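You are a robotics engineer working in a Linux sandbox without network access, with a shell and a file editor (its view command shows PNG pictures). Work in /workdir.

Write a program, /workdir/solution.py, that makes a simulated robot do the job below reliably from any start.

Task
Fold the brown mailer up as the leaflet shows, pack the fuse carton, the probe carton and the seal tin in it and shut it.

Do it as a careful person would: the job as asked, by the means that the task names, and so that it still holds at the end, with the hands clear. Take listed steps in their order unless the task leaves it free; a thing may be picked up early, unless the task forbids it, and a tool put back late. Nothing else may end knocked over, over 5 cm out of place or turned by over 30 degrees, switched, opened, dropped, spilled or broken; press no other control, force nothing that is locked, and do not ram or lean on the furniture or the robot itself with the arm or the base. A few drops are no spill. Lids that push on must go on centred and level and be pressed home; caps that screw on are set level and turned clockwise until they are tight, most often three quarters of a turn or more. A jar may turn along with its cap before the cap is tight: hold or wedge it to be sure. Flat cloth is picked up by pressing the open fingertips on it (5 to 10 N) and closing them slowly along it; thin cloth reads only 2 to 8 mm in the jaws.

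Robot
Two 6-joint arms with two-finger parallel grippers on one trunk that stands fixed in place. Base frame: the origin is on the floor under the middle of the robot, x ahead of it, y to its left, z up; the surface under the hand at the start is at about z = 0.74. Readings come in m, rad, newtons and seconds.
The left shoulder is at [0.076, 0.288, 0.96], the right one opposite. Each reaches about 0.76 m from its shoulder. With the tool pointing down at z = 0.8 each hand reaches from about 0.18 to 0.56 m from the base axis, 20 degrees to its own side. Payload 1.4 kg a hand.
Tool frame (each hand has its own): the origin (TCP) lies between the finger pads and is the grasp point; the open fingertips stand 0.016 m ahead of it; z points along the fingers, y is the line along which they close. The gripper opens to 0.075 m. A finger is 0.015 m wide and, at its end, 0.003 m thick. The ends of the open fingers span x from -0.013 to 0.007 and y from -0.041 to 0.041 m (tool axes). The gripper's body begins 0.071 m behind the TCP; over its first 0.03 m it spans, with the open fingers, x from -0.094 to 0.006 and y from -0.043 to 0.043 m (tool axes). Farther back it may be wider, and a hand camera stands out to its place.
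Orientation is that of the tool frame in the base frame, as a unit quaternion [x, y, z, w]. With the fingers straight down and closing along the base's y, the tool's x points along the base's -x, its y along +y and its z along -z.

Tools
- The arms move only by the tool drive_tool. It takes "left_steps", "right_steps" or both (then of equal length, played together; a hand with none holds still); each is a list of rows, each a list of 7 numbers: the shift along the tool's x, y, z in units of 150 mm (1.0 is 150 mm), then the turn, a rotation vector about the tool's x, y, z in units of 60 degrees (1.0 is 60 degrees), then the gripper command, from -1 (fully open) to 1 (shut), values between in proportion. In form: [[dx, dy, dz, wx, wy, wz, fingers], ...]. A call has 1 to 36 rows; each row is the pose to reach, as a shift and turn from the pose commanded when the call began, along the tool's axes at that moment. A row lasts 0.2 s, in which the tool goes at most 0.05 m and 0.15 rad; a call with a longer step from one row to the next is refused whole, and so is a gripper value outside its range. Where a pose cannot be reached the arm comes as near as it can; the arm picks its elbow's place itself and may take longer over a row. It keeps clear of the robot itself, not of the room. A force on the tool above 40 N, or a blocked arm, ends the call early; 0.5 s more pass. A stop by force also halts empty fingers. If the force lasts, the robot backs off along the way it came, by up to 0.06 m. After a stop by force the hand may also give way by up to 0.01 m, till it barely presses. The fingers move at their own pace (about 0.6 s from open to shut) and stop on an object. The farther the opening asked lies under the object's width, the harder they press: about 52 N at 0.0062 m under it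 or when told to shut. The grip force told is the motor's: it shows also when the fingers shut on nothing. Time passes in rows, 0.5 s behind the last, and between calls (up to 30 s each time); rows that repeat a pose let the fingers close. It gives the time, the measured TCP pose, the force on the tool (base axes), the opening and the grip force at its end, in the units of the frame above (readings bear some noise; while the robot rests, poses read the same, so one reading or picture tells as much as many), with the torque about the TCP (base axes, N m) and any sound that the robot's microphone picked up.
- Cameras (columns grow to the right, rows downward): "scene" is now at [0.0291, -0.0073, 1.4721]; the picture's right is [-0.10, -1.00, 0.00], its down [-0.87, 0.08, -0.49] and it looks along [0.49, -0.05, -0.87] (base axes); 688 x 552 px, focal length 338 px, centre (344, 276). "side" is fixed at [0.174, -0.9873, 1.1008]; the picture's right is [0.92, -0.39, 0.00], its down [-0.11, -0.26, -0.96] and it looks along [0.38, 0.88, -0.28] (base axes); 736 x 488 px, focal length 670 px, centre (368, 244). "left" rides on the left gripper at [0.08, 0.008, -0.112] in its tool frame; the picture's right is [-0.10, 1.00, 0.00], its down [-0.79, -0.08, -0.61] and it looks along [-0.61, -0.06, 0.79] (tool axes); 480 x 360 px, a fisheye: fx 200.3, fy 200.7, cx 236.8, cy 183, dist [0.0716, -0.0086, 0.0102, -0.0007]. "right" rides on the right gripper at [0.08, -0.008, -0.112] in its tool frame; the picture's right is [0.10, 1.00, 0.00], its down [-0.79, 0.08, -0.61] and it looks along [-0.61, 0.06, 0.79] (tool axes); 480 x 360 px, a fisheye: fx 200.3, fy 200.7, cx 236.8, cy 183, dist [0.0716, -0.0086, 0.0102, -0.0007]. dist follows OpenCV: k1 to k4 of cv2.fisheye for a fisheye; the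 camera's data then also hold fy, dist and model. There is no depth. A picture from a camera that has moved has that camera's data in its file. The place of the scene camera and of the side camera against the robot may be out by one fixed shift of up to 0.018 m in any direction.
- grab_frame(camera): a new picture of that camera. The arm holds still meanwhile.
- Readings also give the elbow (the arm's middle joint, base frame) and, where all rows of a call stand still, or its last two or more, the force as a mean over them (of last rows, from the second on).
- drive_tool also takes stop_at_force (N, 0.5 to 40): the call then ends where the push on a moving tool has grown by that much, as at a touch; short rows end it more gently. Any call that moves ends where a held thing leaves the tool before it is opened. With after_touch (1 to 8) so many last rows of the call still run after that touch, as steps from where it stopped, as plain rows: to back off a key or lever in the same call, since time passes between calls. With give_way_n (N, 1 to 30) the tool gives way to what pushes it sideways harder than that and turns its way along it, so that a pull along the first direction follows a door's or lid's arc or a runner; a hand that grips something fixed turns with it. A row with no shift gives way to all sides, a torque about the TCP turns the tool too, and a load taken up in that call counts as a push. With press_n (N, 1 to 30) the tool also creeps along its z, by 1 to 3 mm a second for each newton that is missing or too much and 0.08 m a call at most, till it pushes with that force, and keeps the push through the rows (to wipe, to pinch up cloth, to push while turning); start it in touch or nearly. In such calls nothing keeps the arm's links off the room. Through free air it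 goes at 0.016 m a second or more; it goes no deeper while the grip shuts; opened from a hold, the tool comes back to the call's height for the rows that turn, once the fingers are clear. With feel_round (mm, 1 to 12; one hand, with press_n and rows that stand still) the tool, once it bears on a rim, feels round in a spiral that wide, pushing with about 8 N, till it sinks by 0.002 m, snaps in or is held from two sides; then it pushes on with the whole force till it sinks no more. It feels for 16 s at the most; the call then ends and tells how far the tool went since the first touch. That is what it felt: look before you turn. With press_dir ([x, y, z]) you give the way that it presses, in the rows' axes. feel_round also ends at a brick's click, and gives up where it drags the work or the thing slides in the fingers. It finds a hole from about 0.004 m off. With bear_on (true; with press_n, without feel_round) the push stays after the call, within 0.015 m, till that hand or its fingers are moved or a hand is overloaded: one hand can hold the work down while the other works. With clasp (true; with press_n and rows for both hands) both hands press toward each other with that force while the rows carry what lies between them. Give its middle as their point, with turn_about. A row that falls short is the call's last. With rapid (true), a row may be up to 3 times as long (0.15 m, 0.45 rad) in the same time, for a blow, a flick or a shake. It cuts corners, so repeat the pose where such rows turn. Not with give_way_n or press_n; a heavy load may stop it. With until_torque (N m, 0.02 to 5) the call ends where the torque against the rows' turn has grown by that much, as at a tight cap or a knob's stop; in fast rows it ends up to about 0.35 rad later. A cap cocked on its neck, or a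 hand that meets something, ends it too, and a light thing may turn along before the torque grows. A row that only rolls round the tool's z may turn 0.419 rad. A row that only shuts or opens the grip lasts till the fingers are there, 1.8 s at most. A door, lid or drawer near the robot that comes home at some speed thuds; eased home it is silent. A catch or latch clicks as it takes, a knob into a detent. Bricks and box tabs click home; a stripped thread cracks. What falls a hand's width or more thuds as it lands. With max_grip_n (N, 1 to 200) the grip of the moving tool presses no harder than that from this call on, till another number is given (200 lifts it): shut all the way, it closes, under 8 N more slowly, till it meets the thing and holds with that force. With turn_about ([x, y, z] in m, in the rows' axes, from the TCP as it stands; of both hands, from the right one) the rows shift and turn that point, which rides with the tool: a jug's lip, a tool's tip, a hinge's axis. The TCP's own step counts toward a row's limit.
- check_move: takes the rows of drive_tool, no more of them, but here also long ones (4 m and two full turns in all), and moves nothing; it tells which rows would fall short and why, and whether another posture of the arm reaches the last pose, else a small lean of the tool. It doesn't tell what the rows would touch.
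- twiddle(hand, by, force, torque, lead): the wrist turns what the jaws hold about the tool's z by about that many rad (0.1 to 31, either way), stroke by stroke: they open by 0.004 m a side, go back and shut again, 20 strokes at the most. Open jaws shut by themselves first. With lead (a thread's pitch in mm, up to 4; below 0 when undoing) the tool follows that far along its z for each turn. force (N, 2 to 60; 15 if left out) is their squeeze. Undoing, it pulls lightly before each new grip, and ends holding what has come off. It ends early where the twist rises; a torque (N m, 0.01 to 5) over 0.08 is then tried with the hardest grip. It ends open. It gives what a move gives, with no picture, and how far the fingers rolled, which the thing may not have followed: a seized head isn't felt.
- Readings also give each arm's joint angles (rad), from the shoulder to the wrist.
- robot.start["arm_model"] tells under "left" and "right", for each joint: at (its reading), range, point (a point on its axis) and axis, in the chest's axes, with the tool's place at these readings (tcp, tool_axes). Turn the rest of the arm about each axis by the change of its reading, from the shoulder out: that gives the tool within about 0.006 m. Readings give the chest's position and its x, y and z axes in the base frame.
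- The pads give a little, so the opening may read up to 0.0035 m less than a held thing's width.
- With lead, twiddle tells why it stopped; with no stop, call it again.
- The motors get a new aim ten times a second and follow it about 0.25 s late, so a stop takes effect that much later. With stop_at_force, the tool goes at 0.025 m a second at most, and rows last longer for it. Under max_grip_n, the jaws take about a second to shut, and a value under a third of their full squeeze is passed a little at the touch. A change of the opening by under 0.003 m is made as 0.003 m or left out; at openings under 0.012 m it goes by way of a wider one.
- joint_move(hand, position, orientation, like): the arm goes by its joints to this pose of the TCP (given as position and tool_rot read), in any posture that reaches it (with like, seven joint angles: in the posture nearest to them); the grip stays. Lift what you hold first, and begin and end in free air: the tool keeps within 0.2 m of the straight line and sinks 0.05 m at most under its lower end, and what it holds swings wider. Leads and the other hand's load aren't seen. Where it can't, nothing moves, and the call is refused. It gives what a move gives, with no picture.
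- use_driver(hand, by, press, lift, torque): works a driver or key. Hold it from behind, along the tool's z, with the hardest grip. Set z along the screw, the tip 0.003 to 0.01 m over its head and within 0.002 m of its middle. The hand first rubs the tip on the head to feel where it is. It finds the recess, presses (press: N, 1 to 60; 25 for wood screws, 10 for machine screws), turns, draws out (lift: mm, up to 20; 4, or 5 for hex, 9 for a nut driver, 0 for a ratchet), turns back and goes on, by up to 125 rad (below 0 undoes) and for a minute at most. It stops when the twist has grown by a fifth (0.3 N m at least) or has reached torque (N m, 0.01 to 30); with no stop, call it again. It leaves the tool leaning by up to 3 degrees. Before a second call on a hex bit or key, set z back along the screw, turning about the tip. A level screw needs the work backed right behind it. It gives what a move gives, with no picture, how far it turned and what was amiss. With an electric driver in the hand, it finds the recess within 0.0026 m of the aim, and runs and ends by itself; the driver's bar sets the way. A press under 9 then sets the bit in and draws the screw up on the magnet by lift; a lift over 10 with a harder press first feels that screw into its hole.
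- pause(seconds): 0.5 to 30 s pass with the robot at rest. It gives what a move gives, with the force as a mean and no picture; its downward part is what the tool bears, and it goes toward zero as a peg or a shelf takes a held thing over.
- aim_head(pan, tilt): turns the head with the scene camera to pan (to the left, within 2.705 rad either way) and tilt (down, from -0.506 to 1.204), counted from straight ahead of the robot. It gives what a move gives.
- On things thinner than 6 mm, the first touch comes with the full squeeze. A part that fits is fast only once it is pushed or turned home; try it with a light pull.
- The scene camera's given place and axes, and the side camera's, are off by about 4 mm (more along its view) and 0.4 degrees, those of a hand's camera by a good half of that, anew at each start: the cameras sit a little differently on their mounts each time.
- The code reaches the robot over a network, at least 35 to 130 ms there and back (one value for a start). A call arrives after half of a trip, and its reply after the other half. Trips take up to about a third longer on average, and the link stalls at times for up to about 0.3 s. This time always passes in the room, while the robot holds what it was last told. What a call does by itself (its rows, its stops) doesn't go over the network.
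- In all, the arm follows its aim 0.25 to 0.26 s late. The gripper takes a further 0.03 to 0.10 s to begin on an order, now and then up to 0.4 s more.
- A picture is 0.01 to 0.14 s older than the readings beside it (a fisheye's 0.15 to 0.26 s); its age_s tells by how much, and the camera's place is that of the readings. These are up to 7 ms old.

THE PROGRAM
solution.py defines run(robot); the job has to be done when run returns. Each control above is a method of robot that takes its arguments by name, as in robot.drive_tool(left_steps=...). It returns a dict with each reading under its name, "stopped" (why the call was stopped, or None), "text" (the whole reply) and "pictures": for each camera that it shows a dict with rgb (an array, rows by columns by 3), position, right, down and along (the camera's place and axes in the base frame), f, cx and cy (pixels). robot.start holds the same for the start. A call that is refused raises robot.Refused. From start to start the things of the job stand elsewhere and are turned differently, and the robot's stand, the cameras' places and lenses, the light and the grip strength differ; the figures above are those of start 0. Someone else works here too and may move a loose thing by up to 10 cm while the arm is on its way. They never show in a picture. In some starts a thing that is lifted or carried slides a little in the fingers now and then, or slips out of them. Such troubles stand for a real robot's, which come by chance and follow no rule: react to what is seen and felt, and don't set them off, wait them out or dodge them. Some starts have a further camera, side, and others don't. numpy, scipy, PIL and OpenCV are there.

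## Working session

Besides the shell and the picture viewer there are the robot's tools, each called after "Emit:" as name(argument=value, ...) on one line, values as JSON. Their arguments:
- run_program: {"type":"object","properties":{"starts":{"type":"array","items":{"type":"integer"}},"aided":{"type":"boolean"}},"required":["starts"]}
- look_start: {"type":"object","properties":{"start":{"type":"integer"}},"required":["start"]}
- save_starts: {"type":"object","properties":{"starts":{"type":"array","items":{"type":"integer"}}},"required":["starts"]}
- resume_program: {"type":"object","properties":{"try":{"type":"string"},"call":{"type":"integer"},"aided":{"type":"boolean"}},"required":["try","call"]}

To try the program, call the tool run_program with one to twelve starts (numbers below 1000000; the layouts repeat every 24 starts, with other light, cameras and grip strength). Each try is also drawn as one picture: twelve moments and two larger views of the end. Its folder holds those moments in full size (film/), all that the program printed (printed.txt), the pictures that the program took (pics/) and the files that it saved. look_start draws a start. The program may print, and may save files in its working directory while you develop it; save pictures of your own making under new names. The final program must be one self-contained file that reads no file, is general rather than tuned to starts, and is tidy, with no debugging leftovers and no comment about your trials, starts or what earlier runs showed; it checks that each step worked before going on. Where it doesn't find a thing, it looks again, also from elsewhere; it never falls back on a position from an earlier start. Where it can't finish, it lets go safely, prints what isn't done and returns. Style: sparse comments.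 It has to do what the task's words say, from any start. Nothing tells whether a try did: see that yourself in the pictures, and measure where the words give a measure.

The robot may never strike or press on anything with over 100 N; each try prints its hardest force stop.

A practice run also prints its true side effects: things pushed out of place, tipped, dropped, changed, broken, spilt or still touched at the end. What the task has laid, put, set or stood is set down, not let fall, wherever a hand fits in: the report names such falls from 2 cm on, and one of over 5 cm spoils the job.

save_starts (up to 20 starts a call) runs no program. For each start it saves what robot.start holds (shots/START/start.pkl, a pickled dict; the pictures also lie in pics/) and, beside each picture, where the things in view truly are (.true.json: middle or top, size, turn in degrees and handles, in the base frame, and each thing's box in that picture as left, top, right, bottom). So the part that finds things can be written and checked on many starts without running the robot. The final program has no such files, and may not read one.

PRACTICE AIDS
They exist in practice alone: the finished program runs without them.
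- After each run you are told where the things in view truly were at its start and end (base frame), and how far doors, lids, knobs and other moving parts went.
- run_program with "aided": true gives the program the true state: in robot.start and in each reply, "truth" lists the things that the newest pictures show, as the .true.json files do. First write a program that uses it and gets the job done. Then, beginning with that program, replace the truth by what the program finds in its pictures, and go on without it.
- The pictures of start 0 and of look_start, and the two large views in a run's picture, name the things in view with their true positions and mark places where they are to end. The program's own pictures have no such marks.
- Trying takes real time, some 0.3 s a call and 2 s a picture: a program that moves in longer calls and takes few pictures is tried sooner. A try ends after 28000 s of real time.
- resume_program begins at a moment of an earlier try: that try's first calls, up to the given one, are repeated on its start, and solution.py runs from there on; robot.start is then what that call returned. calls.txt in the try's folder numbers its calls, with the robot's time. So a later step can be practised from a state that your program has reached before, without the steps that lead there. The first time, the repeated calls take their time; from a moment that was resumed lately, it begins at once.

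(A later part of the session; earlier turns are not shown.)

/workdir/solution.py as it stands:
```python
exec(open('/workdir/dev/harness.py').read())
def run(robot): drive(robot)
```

```bash
cd /workdir; cat dev/src/b_card.py dev/src/e_motion.py
```

```text
# The mailer's frame: origin under the middle of its floor, x toward its right wall, y toward its lid.
HALF = 1.5
FLOOR_X, FLOOR_Y, WALL = 98.4, 61.5, 68.0
EAR_X, LID_X, LID_Y, TUCK_Y = 95.0, 87.0, 129.4, 249.1
TOP_X, INNER_X, EDGE_X, TUCK_END = 166.4, 173.2, 240.2, 313.0
SIDE = {1: "+", -1: "-"}


def both_sides(half):
    return half + [(-x, y) for x, y in half[::-1]]


def make_panels():
    """name: (parent, point on the crease, outward direction, outline)"""
    notch = [(10, -129.3), (8.7, -124.3), (5, -120.6), (1, -119.4)]
    tuck = [(83, TUCK_Y), (83, 295), (81, 303), (76, 309.5), (67, TUCK_END)]
    panels = {
        "floor": (None, (0, 0), (0, 0), both_sides([(FLOOR_X, -FLOOR_Y), (FLOOR_X, FLOOR_Y)])),
        "front": ("floor", (0, -FLOOR_Y), (0, -1), both_sides([(EAR_X, -FLOOR_Y), (EAR_X, -129.3)] + notch)),
        "back": ("floor", (0, FLOOR_Y), (0, 1), both_sides([(EAR_X, FLOOR_Y), (EAR_X, LID_Y)])),
        "lid": ("back", (0, LID_Y), (0, 1), both_sides([(LID_X, LID_Y), (LID_X, TUCK_Y)])),
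        "tuck": ("lid", (0, TUCK_Y), (0, 1), both_sides(tuck)),
    }
    ear = [(EAR_X, 64.5), (149, 64.5), (153, 68), (153, 113), (131, 125.5), (EAR_X, 128)]
    wing = [(LID_X, 132), (100, 136), (115, 145), (135, 166), (147, 187), (147, 225), (LID_X, 244)]
    outer = [(FLOOR_X, -62.5), (TOP_X, -62.5), (TOP_X, 62.5), (FLOOR_X, 62.5)]
    top = [(TOP_X, -58.5), (INNER_X, -58.5), (INNER_X, 58.5), (TOP_X, 58.5)]
    inner = [(INNER_X, 58.5), (EDGE_X, 56), (EDGE_X, 44), (242.7, 43), (242.7, 21), (EDGE_X, 20)]
    inner = inner + [(x, -y) for x, y in inner[::-1]]
    for s, tag in ((1, "+"), (-1, "-")):
        for name, parent, x, outline in (
            ("front_ear", "front", EAR_X, [(x, -y) for x, y in ear]),
            ("back_ear", "back", EAR_X, ear),
            ("wing", "lid", LID_X, wing),
            ("outer", "floor", FLOOR_X, outer),
            ("top", "outer" + tag, TOP_X, top),
            ("inner", "top" + tag, INNER_X, inner),
        ):
            panels[name + tag] = (parent, (s * x, 0), (s, 0), [(s * u, v) for u, v in outline])
    return panels


PANELS = make_panels()
CREASES = [name for name in PANELS if name != "floor"]


def crease_line(name):
    _, point, out, _ = PANELS[name]
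    return vec(*point, HALF), cross(vec(*out, 0), EZ)


def crease_length(name):
    return np.ptp(np.array(PANELS[name][3]) @ crease_line(name)[1][:2])


def lineage(name):
    return [] if name == "floor" else lineage(PANELS[name][0]) + [name]


def offspring(name):
    return [other for other in CREASES if name in lineage(other)]


class Mailer:
    """Where the mailer is and how far each crease is folded."""

    def __init__(self, T, angles=None):
        self.T = T.copy()
        self.angles = dict.fromkeys(CREASES, 0.0) | (angles or {})

    def but(self, angles=None, T=None):
        return Mailer(self.T if T is None else T, self.angles | (angles or {}))

    def frames(self):
        frames = {"floor": self.T}
        for name in CREASES:
            frames[name] = frames[PANELS[name][0]] @ turn_about(*crease_line(name), self.angles[name])
        return frames

    def at(self, x, y, z=0.0):
        return apply(self.T, (x, y, z))

    def on(self, panel, x, y, z=0.0):
        """Where a point of the flat blank is now."""
        return apply(self.frames()[panel], (x, y, z))

    def dir(self, x, y, z=0.0):
        return self.T[:3, :3] @ vec(x, y, z)


def make_rims(step):
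    """Points along each panel's rim with their tangents and outward normals, in the flat blank."""
    rims = {}
    for name, (_, _, _, outline) in PANELS.items():
        outline = np.array(outline, float)
        if cv2.contourArea(outline.astype(np.float32), True) < 0:
            outline = outline[::-1]
        rows = []
        for a, b in zip(outline, np.roll(outline, -1, axis=0)):
            length = np.linalg.norm(b - a)
            n, t = int(round(length / step)), (b - a) / length
            rows += [[*(a + (b - a) * (i + 0.5) / n), HALF, *t, 0, t[1], -t[0], 0] for i in range(n)]
        ring = resample(outline, 12)
        rims[name] = (np.array(rows), np.column_stack([ring, np.full(len(ring), HALF)]))
    return rims


RIMS = make_rims(5.0)


STIFFNESS = 1000 * vec(75, 75, 75, 12, 11.5, 10.5)
FRICTION = np.radians([0.15, 0.42, 0.38, 0.33, 0.28, 0.25])
FLEX = np.radians([0.06, 0.06, 0.06, 0.3, 0.3, 0.3]) / 1000
MASSES, USUAL_WEIGHT = vec(1.2, 0.9, 0.45, 0.4, 0.9), vec(0, 9300, 5100, 400, 0, 0)
TIP = vec(-3, 0, 16)
OPEN = 75.0
ROW = 0.2


class Failed(Exception):
    pass


class Moved(Failed):
    """The thing that a hand was making for is no longer where it was."""


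class Aim:
    """Where a tool should truly be, its opening, and the force it should exert at a point of it."""

    def __init__(self, T, width, force=(0, 0, 0), point=TIP, torque=(0, 0, 0)):
        self.T, self.width = T, width
        self.force, self.point, self.torque = vec(*force), vec(*point), vec(*torque)

    def but(self, **changes):
        return Aim(**(vars(self) | changes))

    def shifted(self, by):
        return self.but(T=pose(by) @ self.T)

    def spot(self):
        return apply(self.T, self.point)

    def toward(self, other, t):
        R = blend(self.T, other.T, t)[:3, :3]
        a, b = apply(self.T, other.point), other.spot()
        mixed = {k: (1 - t) * vars(self)[k] + t * vars(other)[k] for k in ("width", "force", "point", "torque")}
        return Aim(pose(a + t * (b - a) - R @ other.point, R), **mixed)


def aim_at(place, R, width, point=TIP, force=(0, 0, 0)):
    return Aim(pose(place - R @ vec(*point), R), width, force, point)


class Arm:
    """One arm, with what separates its readings and commands from where it truly is."""

    def __init__(self, name, start):
        self.name = name
        self.chain = Chain(start["arm_model"][name], start["chest position"])
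        self.side = self.chain.side
        self.offset, self.lead = np.zeros(6), np.zeros(6)
        self.read(start)
        self.commanded = self.chain.fk(self.read_q)
        self.aim, self.unsure = Aim(self.T, self.width), False
        self.engaged, self.cargo = False, None
        self.mount = inv(self.commanded) @ Picture(name, start["pictures"][name]).T

    def read(self, reply):
        def value(key):
            return np.array(reply.get(f"{self.name}_mean {key}", reply[f"{self.name}_{key}"]))

        self.read_q = self.chain.ik(pose(1000 * value("position"), Rotation.from_quat(value("tool_rot")).as_matrix()))
        if self.read_q is None:
            self.read_q = value("joint angles")[Chain.USED]
        self.width, self.squeeze = 1000 * float(value("width")), float(value("gripper_force"))
        self.felt = np.r_[value("force"), 1000 * value("torque")]

    def error(self, q, load):
        T, points, dirs = self.chain.links(q)
        centres = np.vstack([(points[1:3] + points[2:4]) / 2, points[4:], apply(T, (-35, 0, -90))])
        moments = MASSES * (centres - points[:, None]).transpose(2, 0, 1) * np.triu(np.ones((6, 5)), -1)
        weight = 9.81 * (dirs[:, 1] * moments[0].sum(1) - dirs[:, 0] * moments[1].sum(1))
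        return self.offset + FLEX * (weight - USUAL_WEIGHT - load)

    def load(self):
        """The joint torques with which the arm pushes on things."""
        q = self.chain.ik(self.commanded)
        return np.zeros(6) if q is None else STIFFNESS * (q - self.lead - self.read_q)

    @property
    def q(self):
        return self.read_q + self.error(self.read_q, self.load())

    @property
    def T(self):
        return self.chain.fk(self.q)

    def spot(self, point=None):
        return apply(self.T, self.aim.point if point is None else point)

    def push(self):
        """The force that the fingertips exert."""
        J = self.chain.jacobian(self.q, self.aim.point)[1][:3]
        return np.linalg.lstsq(J.T / FRICTION[:, None] / STIFFNESS[:, None], self.load() / FRICTION / STIFFNESS, None)[0]

    def reaches(self, aim):
        q = self.chain.ik(aim.T)
        return q is not None and self.chain.slack(q) > 1

    def shape(self):
        return Shape(self.chain, self.q, self.width)

    def resync(self):
        load = -self.chain.jacobian(self.read_q)[1].T @ self.felt
        self.commanded, self.lead = self.chain.fk(self.read_q + load / STIFFNESS), np.zeros(6)
        self.aim, self.unsure = Aim(self.T, self.aim.width, point=self.aim.point), True

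    def commands(self, aims):
        """For each aim, the lead that overcomes the joints' friction and the pose to command."""
        out, lead, before = [], self.lead, self.chain.ik(self.aim.T)
        for aim in aims:
            q = self.chain.ik(aim.T)
            if q is None:
                raise Failed(f"a place is out of the {self.name} arm's reach")
            if before is not None:
                lead = np.clip(lead + 1.5 * (q - before), -FRICTION, FRICTION)
            load = self.chain.jacobian(q, aim.point)[1].T @ np.r_[aim.force, aim.torque]
            before, q = q, q - self.error(q, load) + load / STIFFNESS + lead
            out.append((aim, lead, self.chain.fk(np.clip(q, self.chain.low + 0.01, self.chain.high - 0.01))))
        return out

    def timed(self, way, speed, spin):
        """The aims from the present one on, the share of the time at which each is due, and the rows needed."""
        aims = [self.aim] + list(way)
        cost = [0.0]
        for a, b in zip(aims, aims[1:]):
            d, turn = gap(a.T, b.T)
            push = np.linalg.norm(a.force - b.force)
            cost.append(cost[-1] + max(d / speed, turn / spin, push / 12, abs(a.width - b.width) / 120, 0.01) / ROW)
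        return aims, np.array(cost) / cost[-1], cost[-1]


def along(aims, marks, t):
    i = int(np.clip(np.searchsorted(marks, t) - 1, 0, len(aims) - 2))
    return aims[i].toward(aims[i + 1], (t - marks[i]) / (marks[i + 1] - marks[i]))


def find_path(start, goal, free, low, high):
    """Joint postures from start to goal with free straight ways between them (RRT-Connect)."""
    weight = vec(450, 450, 300, 260, 200, 130)
    rng = np.random.default_rng(0)

    def advance(a, b):
        n = 1 + int(np.linalg.norm((b - a) * weight) / 14)
        for i in range(1, n + 1):
            if not free(a + (b - a) * i / n):
                return a + (b - a) * max(i - 2, 0) / n, False
        return b, True

    if advance(start, goal)[1]:
        return [start, goal]
    trees = [([start], [None]), ([goal], [None])]

    def grow(tree, q):
        i = int(np.argmin(np.linalg.norm((np.array(tree[0]) - q) * weight, axis=1)))
        end, arrived = advance(tree[0][i], q)
        tree[0].append(end)
        tree[1].append(i)
        return end, arrived

    def branch(tree, i):
        return [] if i is None else branch(tree, tree[1][i]) + [tree[0][i]]

    for k in range(400):
        spread = vec(0.5, 0.35, 0.35, 0.5, 0.5, 0.6) * (0.5 + k / 200)
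        q = start + (goal - start) * rng.random() + spread * (rng.standard_normal(6) - vec(0, 0.7, 0.3, 0, 0, 0))
        end, _ = grow(trees[k % 2], np.clip(q, low, high))
        if grow(trees[1 - k % 2], end)[1]:
            break
    else:
        return None
    path = branch(trees[0], len(trees[0][0]) - 1) + branch(trees[1], len(trees[1][0]) - 1)[-2::-1]
    for _ in range(25):
        if len(path) < 3:
            break
        i, j = np.sort(rng.choice(len(path) - 1, 2, replace=False))
        a, b = (path[k] + (path[k + 1] - path[k]) * rng.random() for k in (i, j))
        if advance(a, b)[1]:
            path = path[:i + 1] + [a, b] + path[j + 1:]
    return path


class Rig:
    """Moves the two arms."""

    def __init__(self, robot):
        self.robot = robot
        self.arms = {name: Arm(name, robot.start) for name in HANDS}
        self.left, self.right = self.arms.values()
        self.clicks, self.recovering = 0, False

    def other(self, arm):
        return self.right if arm is self.left else self.left

    def take(self, reply):
        self.clicks += sum(line.count("click") for line in reply["text"].splitlines() if line.startswith("heard"))
        for arm in self.arms.values():
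            arm.read(reply)
        return reply

    def move(self, ways, speed=150.0, spin=36.0, still=1, resume=2, **options):
        """Leads each arm through its aims; tells whether the move ran to its end."""
        timed = {arm: arm.timed(way, speed, spin) for arm, way in ways.items()}
        pace = np.ones(int(np.ceil(max(rows for _, _, rows in timed.values()))))
        times = np.cumsum(np.r_[0.4, pace, 0.4, 0.15] if speed > 60 else pace)
        plan = {}
        for arm, (aims, marks, _) in timed.items():
            shares = times / times[-1]
            if len(aims) > 2 and len(ways) > 1:
                shares = np.interp(shares, np.linspace(0, 1, len(marks)), marks)
            plan[arm] = arm.commands([along(aims, marks, t) for t in shares])
            plan[arm] += plan[arm][-1:] * still
        return self.play(plan, resume, options)

    def play(self, plan, resume, options):
        """Sends planned commands, and takes them up again where card that left the jaws has ended a call."""
        last, steps = {arm: arm.commanded for arm in plan}, {arm: [] for arm in plan}
        for row in zip(*plan.values()):
            jumps = [gap(last[arm], T) for arm, (_, _, T) in zip(plan, row)]
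            n = max(int(max(d / 48, turn / 8.3)) + 1 for d, turn in jumps)
            for arm, (aim, lead, T) in zip(plan, row):
                steps[arm] += [(aim, lead, blend(last[arm], T, (k + 1) / n)) for k in range(n)]
                last[arm] = T
        total = max(map(len, steps.values()))
        for part in np.array_split(np.arange(total), int(np.ceil(total / 36))):
            text = self.drive({arm: [steps[arm][i] for i in part] for arm in plan}, options)
            if text is None:
                continue
            self.recover(plan)
            slipped = re.search(r"stopped in row (\d+).*held thing", text)
            if not (slipped and resume):
                return False
            first = part[0] + min(max(int(slipped[1]) - 2, 0), len(part) - 1)
            return self.play({arm: own[first:] for arm, own in steps.items()}, resume - 1, options)
        return True

    def drive(self, steps, options):
        """One call of the arms; gives the reply's text if it fell short."""
        rows = {}
        for arm, own in steps.items():
            relative = [(inv(arm.commanded) @ T, aim.width) for aim, _, T in own]
            rows[arm.name + "_steps"] = [
                [*map(float, T[:3, 3] / 150), *map(float, logm(T[:3, :3]) * 3 / np.pi),
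                 float(np.clip(1 - 2 * width / OPEN, -1, 1))] for T, width in relative]
            arm.aim, arm.lead, arm.commanded = own[-1]
        reply = self.take(self.robot.drive_tool(**rows, **options))
        return reply["text"] if reply["stopped"] or "out of reach" in reply["text"] else None

    def recover(self, moving):
        """A call that falls short resets both arms' commands, so a hand that was pressing has to press anew."""
        self.take(self.robot.pause(seconds=0.8))
        for arm in self.arms.values():
            aim = arm.aim
            arm.resync()
            if arm not in moving and np.linalg.norm(aim.force) > 1 and not self.recovering:
                self.recovering = True
                self.move({arm: [aim.shifted((arm.spot() - aim.spot()) * (1, 1, 0))]}, speed=40)
                self.recovering = False

    def settle(self, arm):
        """Makes the robot's commanded pose exactly the one that is kept here, in free air."""
        turn = Rotation.from_matrix(arm.commanded[:3, :3]).as_quat()
        try:
            self.take(self.robot.joint_move(hand=arm.name, position=(arm.commanded[:3, 3] / 1000).tolist(),
                                            orientation=turn.tolist(), like=np.insert(arm.read_q, 2, 0).tolist()))
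            arm.unsure = False
        except self.robot.Refused:
            pass

    def route(self, arm, goal, things, margin=15.0):
        """Aims that lead to the goal clear of the furniture, the other arm and the given sets of balls."""
        chain, width = arm.chain, max(arm.width, goal.width)
        groups = things + [self.other(arm).shape().balls() + (0, 0, 0, 15)]

        def room(q):
            shape = Shape(chain, q, width)
            least = vec(shape.from_furniture(), *map(shape.from_balls, groups))
            if arm.cargo is None:
                return least
            cargo = balls(apply(shape.T, arm.cargo[:, :3]), arm.cargo[0, 3])
            return np.minimum(least, [(cargo[:, 2] - cargo[:, 3]).min() - BENCH] + [apart(cargo, group) for group in groups])

        start, end = chain.ik(arm.aim.T), chain.ik(goal.T)
        if start is None or end is None or chain.slack(end) < 0:
            return None
        ends = [(chain.fk(q), np.minimum(room(q), margin) - 1.5) for q in (start, end)]

        def free(q):
            T = chain.fk(q)
            need = np.minimum(*[least + 0.15 * gap(T, near)[0] for near, least in ends])
            return np.all(room(q) > np.minimum(need, margin))

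        low, high = chain.low + 0.06, chain.high - 0.06
        low[[2, 4]], high[4] = (0.55, 0.3), np.pi - 0.3
        path = find_path(start, end, free, low, high)
        if path is None:
            return None
        postures = [a + (b - a) * t for a, b in zip(path, path[1:])
                    for t in np.linspace(0, 1, 2 + int(np.abs(b - a).max() / 0.03))[1:]]
        widths = np.linspace(arm.aim.width, goal.width, len(postures) + 1)[1:]
        return [Aim(chain.fk(q), w) for q, w in zip(postures[:-1], widths)] + [goal]

    def travel(self, arm, goal, things, margin=15.0):
        for _ in range(3):
            way = self.route(arm, goal, things, margin) or self.route(arm, goal, things, margin / 3)
            if way is None:
                break
            if self.move({arm: way}, speed=220, spin=40):
                if arm.unsure:
                    self.settle(arm)
                return
        raise Failed(f"the {arm.name} arm finds no free way")
```

```bash
cd /workdir; sed -n 668,700p runs/064_start5/calls.txt | cut -c1-220; ls runs/064_start5/pics | awk -F_ '$1>=660 && $1<=720' | grep png; cat dev/harness.py
```

```text
668 1321.1 s drive_tool
669 1321.2 s grab_frame
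670 1321.3 s grab_frame
671 1322.8 s drive_tool
672 1323.8 s drive_tool
673 1329.0 s drive_tool
674 1330.4 s drive_tool
675 1332.5 s drive_tool
676 1332.6 s grab_frame
677 1334.5 s drive_tool
678 1334.6 s grab_frame
679 1336.4 s drive_tool
680 1336.5 s grab_frame
681 1338.3 s drive_tool
682 1338.4 s grab_frame
683 1341.2 s drive_tool
684 1343.3 s drive_tool
685 1345.7 s drive_tool
686 1345.8 s grab_frame
687 1346.0 s grab_frame
688 1350.8 s drive_tool
689 1356.9 s drive_tool
690 1361.6 s drive_tool
691 1361.7 s grab_frame
692 1361.8 s grab_frame
693 1366.9 s drive_tool
694 1371.6 s drive_tool
695 1371.7 s grab_frame
696 1371.9 s grab_frame
697 1373.5 s drive_tool
698 1374.5 s drive_tool
699 1379.7 s drive_tool
700 1381.1 s drive_tool
663_left.png
665_left.png
668_left.png
675_scene.png
677_scene.png
678_left.png
681_left.png
683_left.png
686_scene.png
687_left.png
689_scene.png
690_left.png
693_left.png
695_left.png
698_scene.png
699_left.png
701_scene.png
702_left.png
708_right.png
710_right.png
712_right.png
714_right.png
718_scene.png
719_left.png
# development harness: exec'd by solution.py during experiments
import builtins
exec(open('/workdir/dev/env.py').read())
_out=open('out.txt','w')
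def log(*a): builtins.print(*a,file=_out,flush=True)
class Proxy:
    def __init__(s,robot,n=0): s._r=robot; s.start=robot.start; s.n=n; s.Refused=robot.Refused; s.rec=[]; s.truth=robot.start.get('truth'); s.t=robot.start.get('time_s',0)
    def __getattr__(s,k):
        f=getattr(s._r,k)
        def call(**a):
            r=f(**a); s.n+=1; s.t=r.get('time_s',s.t)
            if r.get('truth'): s.truth=r['truth']
            s.rec.append((s.n,k,a,r))
            if k in('drive_tool','pause','joint_move'):
                for l in r['text'].split('\n'):
                    if not any(w in l for w in('_position','_rot','_force:','_torque','_width','_joint','_elbow','chest','head pan','time_s','joints allow','mean force','mean torque','stops so far')): log(f'   ![{s.n}]',l[:220])
            return r
        return call
    def save(s): pickle.dump((s.start,s.rec),open('log.pkl','wb'))
import signal,threading
def watchdog(seconds):
    def bark():
        import faulthandler
        log('WATCHDOG'); faulthandler.dump_traceback(file=_out); os._exit(3)
    t=threading.Timer(seconds,bark); t.daemon=True; t.start()
watchdog(float(os.environ.get('DOG',6000)))
def checkpoint(job,name,**extra):
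    r=job.robot; job.robot=job.rig.robot=None; pics=job.__dict__.pop('pics',None)
    pickle.dump((r.n,dump_state(job),extra),open(f'cp_{name}.pkl','wb')); job.robot=job.rig.robot=r; job.pics=pics; log(f'== checkpoint {name} call {r.n} t={r.t:.0f}')
def dump_state(o):
    if type(o).__name__ in('Bench','Folder','Job','Rig','Eyes','Arm','Aim','Mailer','Chain','Item'): return ('OBJ',type(o).__name__,{k:dump_state(v) for k,v in vars(o).items() if k not in('rig','left','right','reply') or type(o).__name__ in('Bench','Folder','Job')})
    if isinstance(o,dict): return {k:dump_state(v) for k,v in o.items()}
    if isinstance(o,list): return [dump_state(v) for v in o]
    return o
def load_state(o):
    if isinstance(o,tuple) and len(o)==3 and isinstance(o[0],str) and o[0]=='OBJ':
        c=globals().get('Job',Folder) if o[1] in('Bench','Folder','Job') else globals()[o[1]];x=c.__new__(c);x.__dict__.update({k:load_state(v) for k,v in o[2].items()});return x
    if isinstance(o,dict): return {k:load_state(v) for k,v in o.items()}
    if isinstance(o,list): return [load_state(v) for v in o]
    return o
def restore(robot,path):
    n,state,extra=pickle.load(open('/workdir/runs/'+path+'.pkl','rb'));job=load_state(state)
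    job.robot=job.rig.robot=Proxy(robot,n);job.eyes.rig=job.rig;job.rig.left,job.rig.right=job.rig.arms.values();job.extra=extra;Rig.job=job;job.rig.__dict__.setdefault('clicks',0);job.rig.recovering=False;[a.__dict__.setdefault('unsure',False) for a in job.rig.arms.values()];return job
def tell(job,tag='',cam='scene',grab=True):
    if grab: job.robot.grab_frame(camera=cam)
    T={t['name']:t for t in job.robot.truth};b=T.get('brown mailer',{})
    log(f'[{job.robot.n}]',tag,'box',[round(1000*v) for v in b.get('centre',[])],b.get('yaw'),b.get('tilt'),' '.join(f"{SHORT[k[13:]]}={t['now']:.0f}" for k,t in T.items() if 'now' in t and abs(t['now'])>.6))
    return {SHORT[k[13:]]:t['now'] for k,t in T.items() if 'now' in t}
def say(job,arm,tag=''):
    B=inv(job.box.T);R=B[:3,:3]
    log(f'[{job.robot.n}]',tag,arm.name[0],'at',apply(B,arm.spot()),'off',R@(arm.spot()-arm.aim.spot()),'push',R@arm.push(),'felt',-R@arm.felt[:3],'w %.1f'%arm.width)
def _note(job,tag,arm=None,cam=None):
    if arm: say(job,arm,tag)
    if not arm and tag!='found': log(f'[{job.robot.n}] -- {tag}')
    if not job.robot.truth: return
    if tag=='found':
        T={t['name']:t for t in job.robot.truth}
        log(f'[{job.robot.n}] found',' | '.join(f"{i.name[:4]} "+('None' if i.T is None else f"{i.T[:2,3]} {yaw_of(i.T):.0f}{' IN'+str(apply(inv(job.box.T),i.T[:3,3])) if i.packed else ''}")+(f" ({[round(1000*v) for v in T[i.name]['centre']]} {T[i.name].get('yaw')} {T[i.name].get('tilt')})" if i.name in T else '') for i in job.items))
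    elif arm and not os.environ.get('QUICK'): tell(job,tag,cam or arm.name)
Folder.note=_note
print=log
def drive(robot,first=0,last=99,cp=None,prepare=None):
    import traceback
    job=restore(robot,cp) if cp else Job(Proxy(robot));t0=time.time()
    Rig.job=job
    if prepare: prepare(job)
    try:
        for i,(name,f) in enumerate(job.stages()):
            if first<=i<=last:
                f();checkpoint(job,str(i+1));log('== DONE',i,name,f'real {time.time()-t0:.0f}')
                if i==0: log('stand',job.stand[:2,3],yaw_of(job.stand),'limits',np.array(job.limits).ravel(),'doubt',[round(job.eyes.doubt(a,a.chain.ik(pose((400,0,760),axes(-EZ,-EX)))),1) for a in job.rig.arms.values()])
    except Exception as e:
        log('== FAILED',name,repr(e)); log(''.join(traceback.format_tb(e.__traceback__)[-1 if isinstance(e,Failed) else -4:]))
        try: job.robot.grab_frame(camera='side' if 'side' in job.robot.start['pictures'] else 'scene'); job.park()
        except Exception as e: log('park',repr(e))
    return job
_stroke=Bench.stroke
def stance_of(job,R,mirror=1):
    z,x=job.box.T[:3,:3].T@R[:,2],job.box.T[:3,:3].T@R[:,0];c=x-z*x[2]/z[2]
    return tuple(int(round(v)) for v in(np.degrees(np.arctan2(z[1],mirror*z[0])),np.degrees(np.arccos(-z[2])),np.degrees(np.arctan2(c[1],mirror*c[0]))))
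def _logged_stroke(job,arm,stations,keys,*a,**k):
    way=None
    try: way=_stroke(job,arm,stations,keys,*a,**k);return way
    finally:
        if job.last_room[0]<4 or job.last_room[1]>25:
            log('   stroke',arm.name,'room %.0f bend %.0f'%job.last_room,[stance_of(job,R) for R in keys],'->',way and [stance_of(job,way[int(round(i))].T[:3,:3]) for i in np.linspace(0,len(way)-1,len(keys))])
            if os.environ.get('WHY'):
                for (p,th),R in zip(stations,between(keys,len(stations))): log('      ',stance_of(job,R),why(job,arm,p(R),th))
            if os.environ.get('SEARCH'): search(job,arm,stations,keys)
def why(job,arm,aim,things):
    q=arm.chain.ik(aim.T)
    if q is None: return 'no ik'
    S=Shape(arm.chain,q,aim.width);return 'joints %.0f furn %.0f stand %.0f other %.0f all %.0f'%(3*arm.chain.slack(q),S.from_furniture(False),S.from_balls(job.standing),S.from_balls(job.rig.other(arm).shape().balls()+(0,0,0,14)),S.from_balls(things))
def search(job,arm,stations,keys):
    rng=np.random.default_rng(0);idx=np.linspace(0,len(stations)-1,len(keys)).round().astype(int);found=[]
    def rooms(ks): return [job.room(arm,p(R),th) for (p,th),R in zip(stations,between(ks,len(stations)))]
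    log('      nominal',np.array(rooms(keys)))
    for i,R0 in zip(idx,keys):
        c=[]
        for _ in range(1500):
            R=job.axes(1,(rng.uniform(-180,180),75*rng.random()**.7,rng.uniform(-180,180)))[0];r=job.room(arm,stations[i][0](R),stations[i][1])
            c.append((min(r,16)-.03*gap(pose(R=R),pose(R=R0))[1],round(r),stance_of(job,R)))
        log('      key',i,[x[1:] for x in sorted(c,reverse=True)[:4]])
Bench.stroke=_logged_stroke
def compare(job,tag=''):
    T={t['name']:t for t in job.robot.truth or []};tr={SHORT[k[13:]]:t['now'] for k,t in T.items() if 'now' in t};b=job.box
    log(f'[{job.robot.n}] fit {tag} m={b.match:.2f} s={b.sight:.2f} n={sum(b.seen.values()):.0f}',b.T[:3,3],'%.1f'%yaw_of(b.T),'| true',[round(1000*v) for v in T.get('brown mailer',{}).get('centre',[])],T.get('brown mailer',{}).get('yaw'),' '.join(f'{k}={b.angles[k]:.0f}~{b.doubt[k]:.0f}({tr.get(k,np.nan):.0f})' for k in b.doubt if b.doubt[k]>1.5 or abs(b.angles[k]-tr.get(k,b.angles[k]))>3 or k in job.asked))
    for p in job.pics: cv2.imwrite(f'fit_{job.robot.n}_{p.name}.jpg',overlay(p,b,2)[...,::-1],[cv2.IMWRITE_JPEG_QUALITY,88])
_look=Bench.look
def _logged_look(job,*a,**k):
    b=_look(job,*a,**k);job.asked=list(k.get('scan') or [])+list(k.get('loose') or [])
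    compare(job)
    return b
Bench.look=_logged_look

_travel=Rig.travel
def _logged_travel(rig,arm,goal,things,margin=15.):
    try: return _travel(rig,arm,goal,things,margin)
    except Failed:
        for tag,aim in(('from',arm.aim),('to',goal)):
            q=arm.chain.ik(aim.T)
            if q is None: log('   travel',tag,'no ik',aim.T[:3,3]); continue
            S=Shape(arm.chain,q,aim.width);log('   travel',tag,aim.T[:3,3],np.degrees(q).round(),'slack %.0f furn %.0f things %.0f partner %.0f'%(arm.chain.slack(q),S.from_furniture(),S.from_balls(np.vstack(things)),S.from_balls(rig.other(arm).shape().balls())))
        raise
Rig.travel=_logged_travel

_drive=Rig.drive
def _logged_drive(rig,steps,options):
    text=_drive(rig,steps,options)
    if text is not None and 'held thing' not in text:
        job=rig.job;row=re.search(r'row (\d+)',text);row=int(row[1])-1 if row else -1
        for arm,own in steps.items():
            S=Shape(arm.chain,arm.read_q+arm.offset,arm.width);aim,_,C=own[min(row,len(own)-1)];qc=arm.chain.ik(C);qa=arm.chain.ik(aim.T)
            log('     stop',arm.name,'tip',apply(S.T,TIP).round(),'aim',apply(aim.T,TIP).round(),'cmd',apply(C,TIP).round(),'q',np.degrees(arm.read_q).round(),'qc',None if qc is None else np.degrees(qc).round(),'furn %.0f stand %.0f fix %.0f other %.0f'%(S.from_furniture(False),S.from_balls(job.standing),S.from_balls(job.fixtures),S.from_balls(rig.other(arm).shape().balls())),'felt',arm.felt[:3].round(),[f.name for f in __import__('traceback').extract_stack() if 'src' in f.filename][-6:-3])
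    return text
Rig.drive=_logged_drive
def both(job,tag,arm,s='+',cams=None):
    a={}
    for cam in cams or (arm.name,'scene'):
        job.robot.grab_frame(camera=cam)
        a|={SHORT[t['name'][13:]]:t['now'] for t in job.robot.truth or [] if 'now' in t}
    B=inv(job.box.T);g=lambda k:'%.0f'%a[k] if k in a else '.'
    p=apply(B@arm.chain.fk(arm.read_q+arm.offset),PALM_EDGE);f=B[:3,:3]@arm.push()
    log(f"[{job.robot.n}] {tag}: palm {p[0]:.1f} {p[1]:.1f} {p[2]:.2f} push {f[0]:.0f} {f[1]:.0f} {f[2]:.0f} w {arm.width:.1f} sq {arm.squeeze:.0f} o/t/i {g('outer'+s)}/{g('top'+s)}/{g('inner'+s)} ears {g('front_ear'+s)},{g('back_ear'+s)} f/b {g('front')},{g('back')}")
    return a
```

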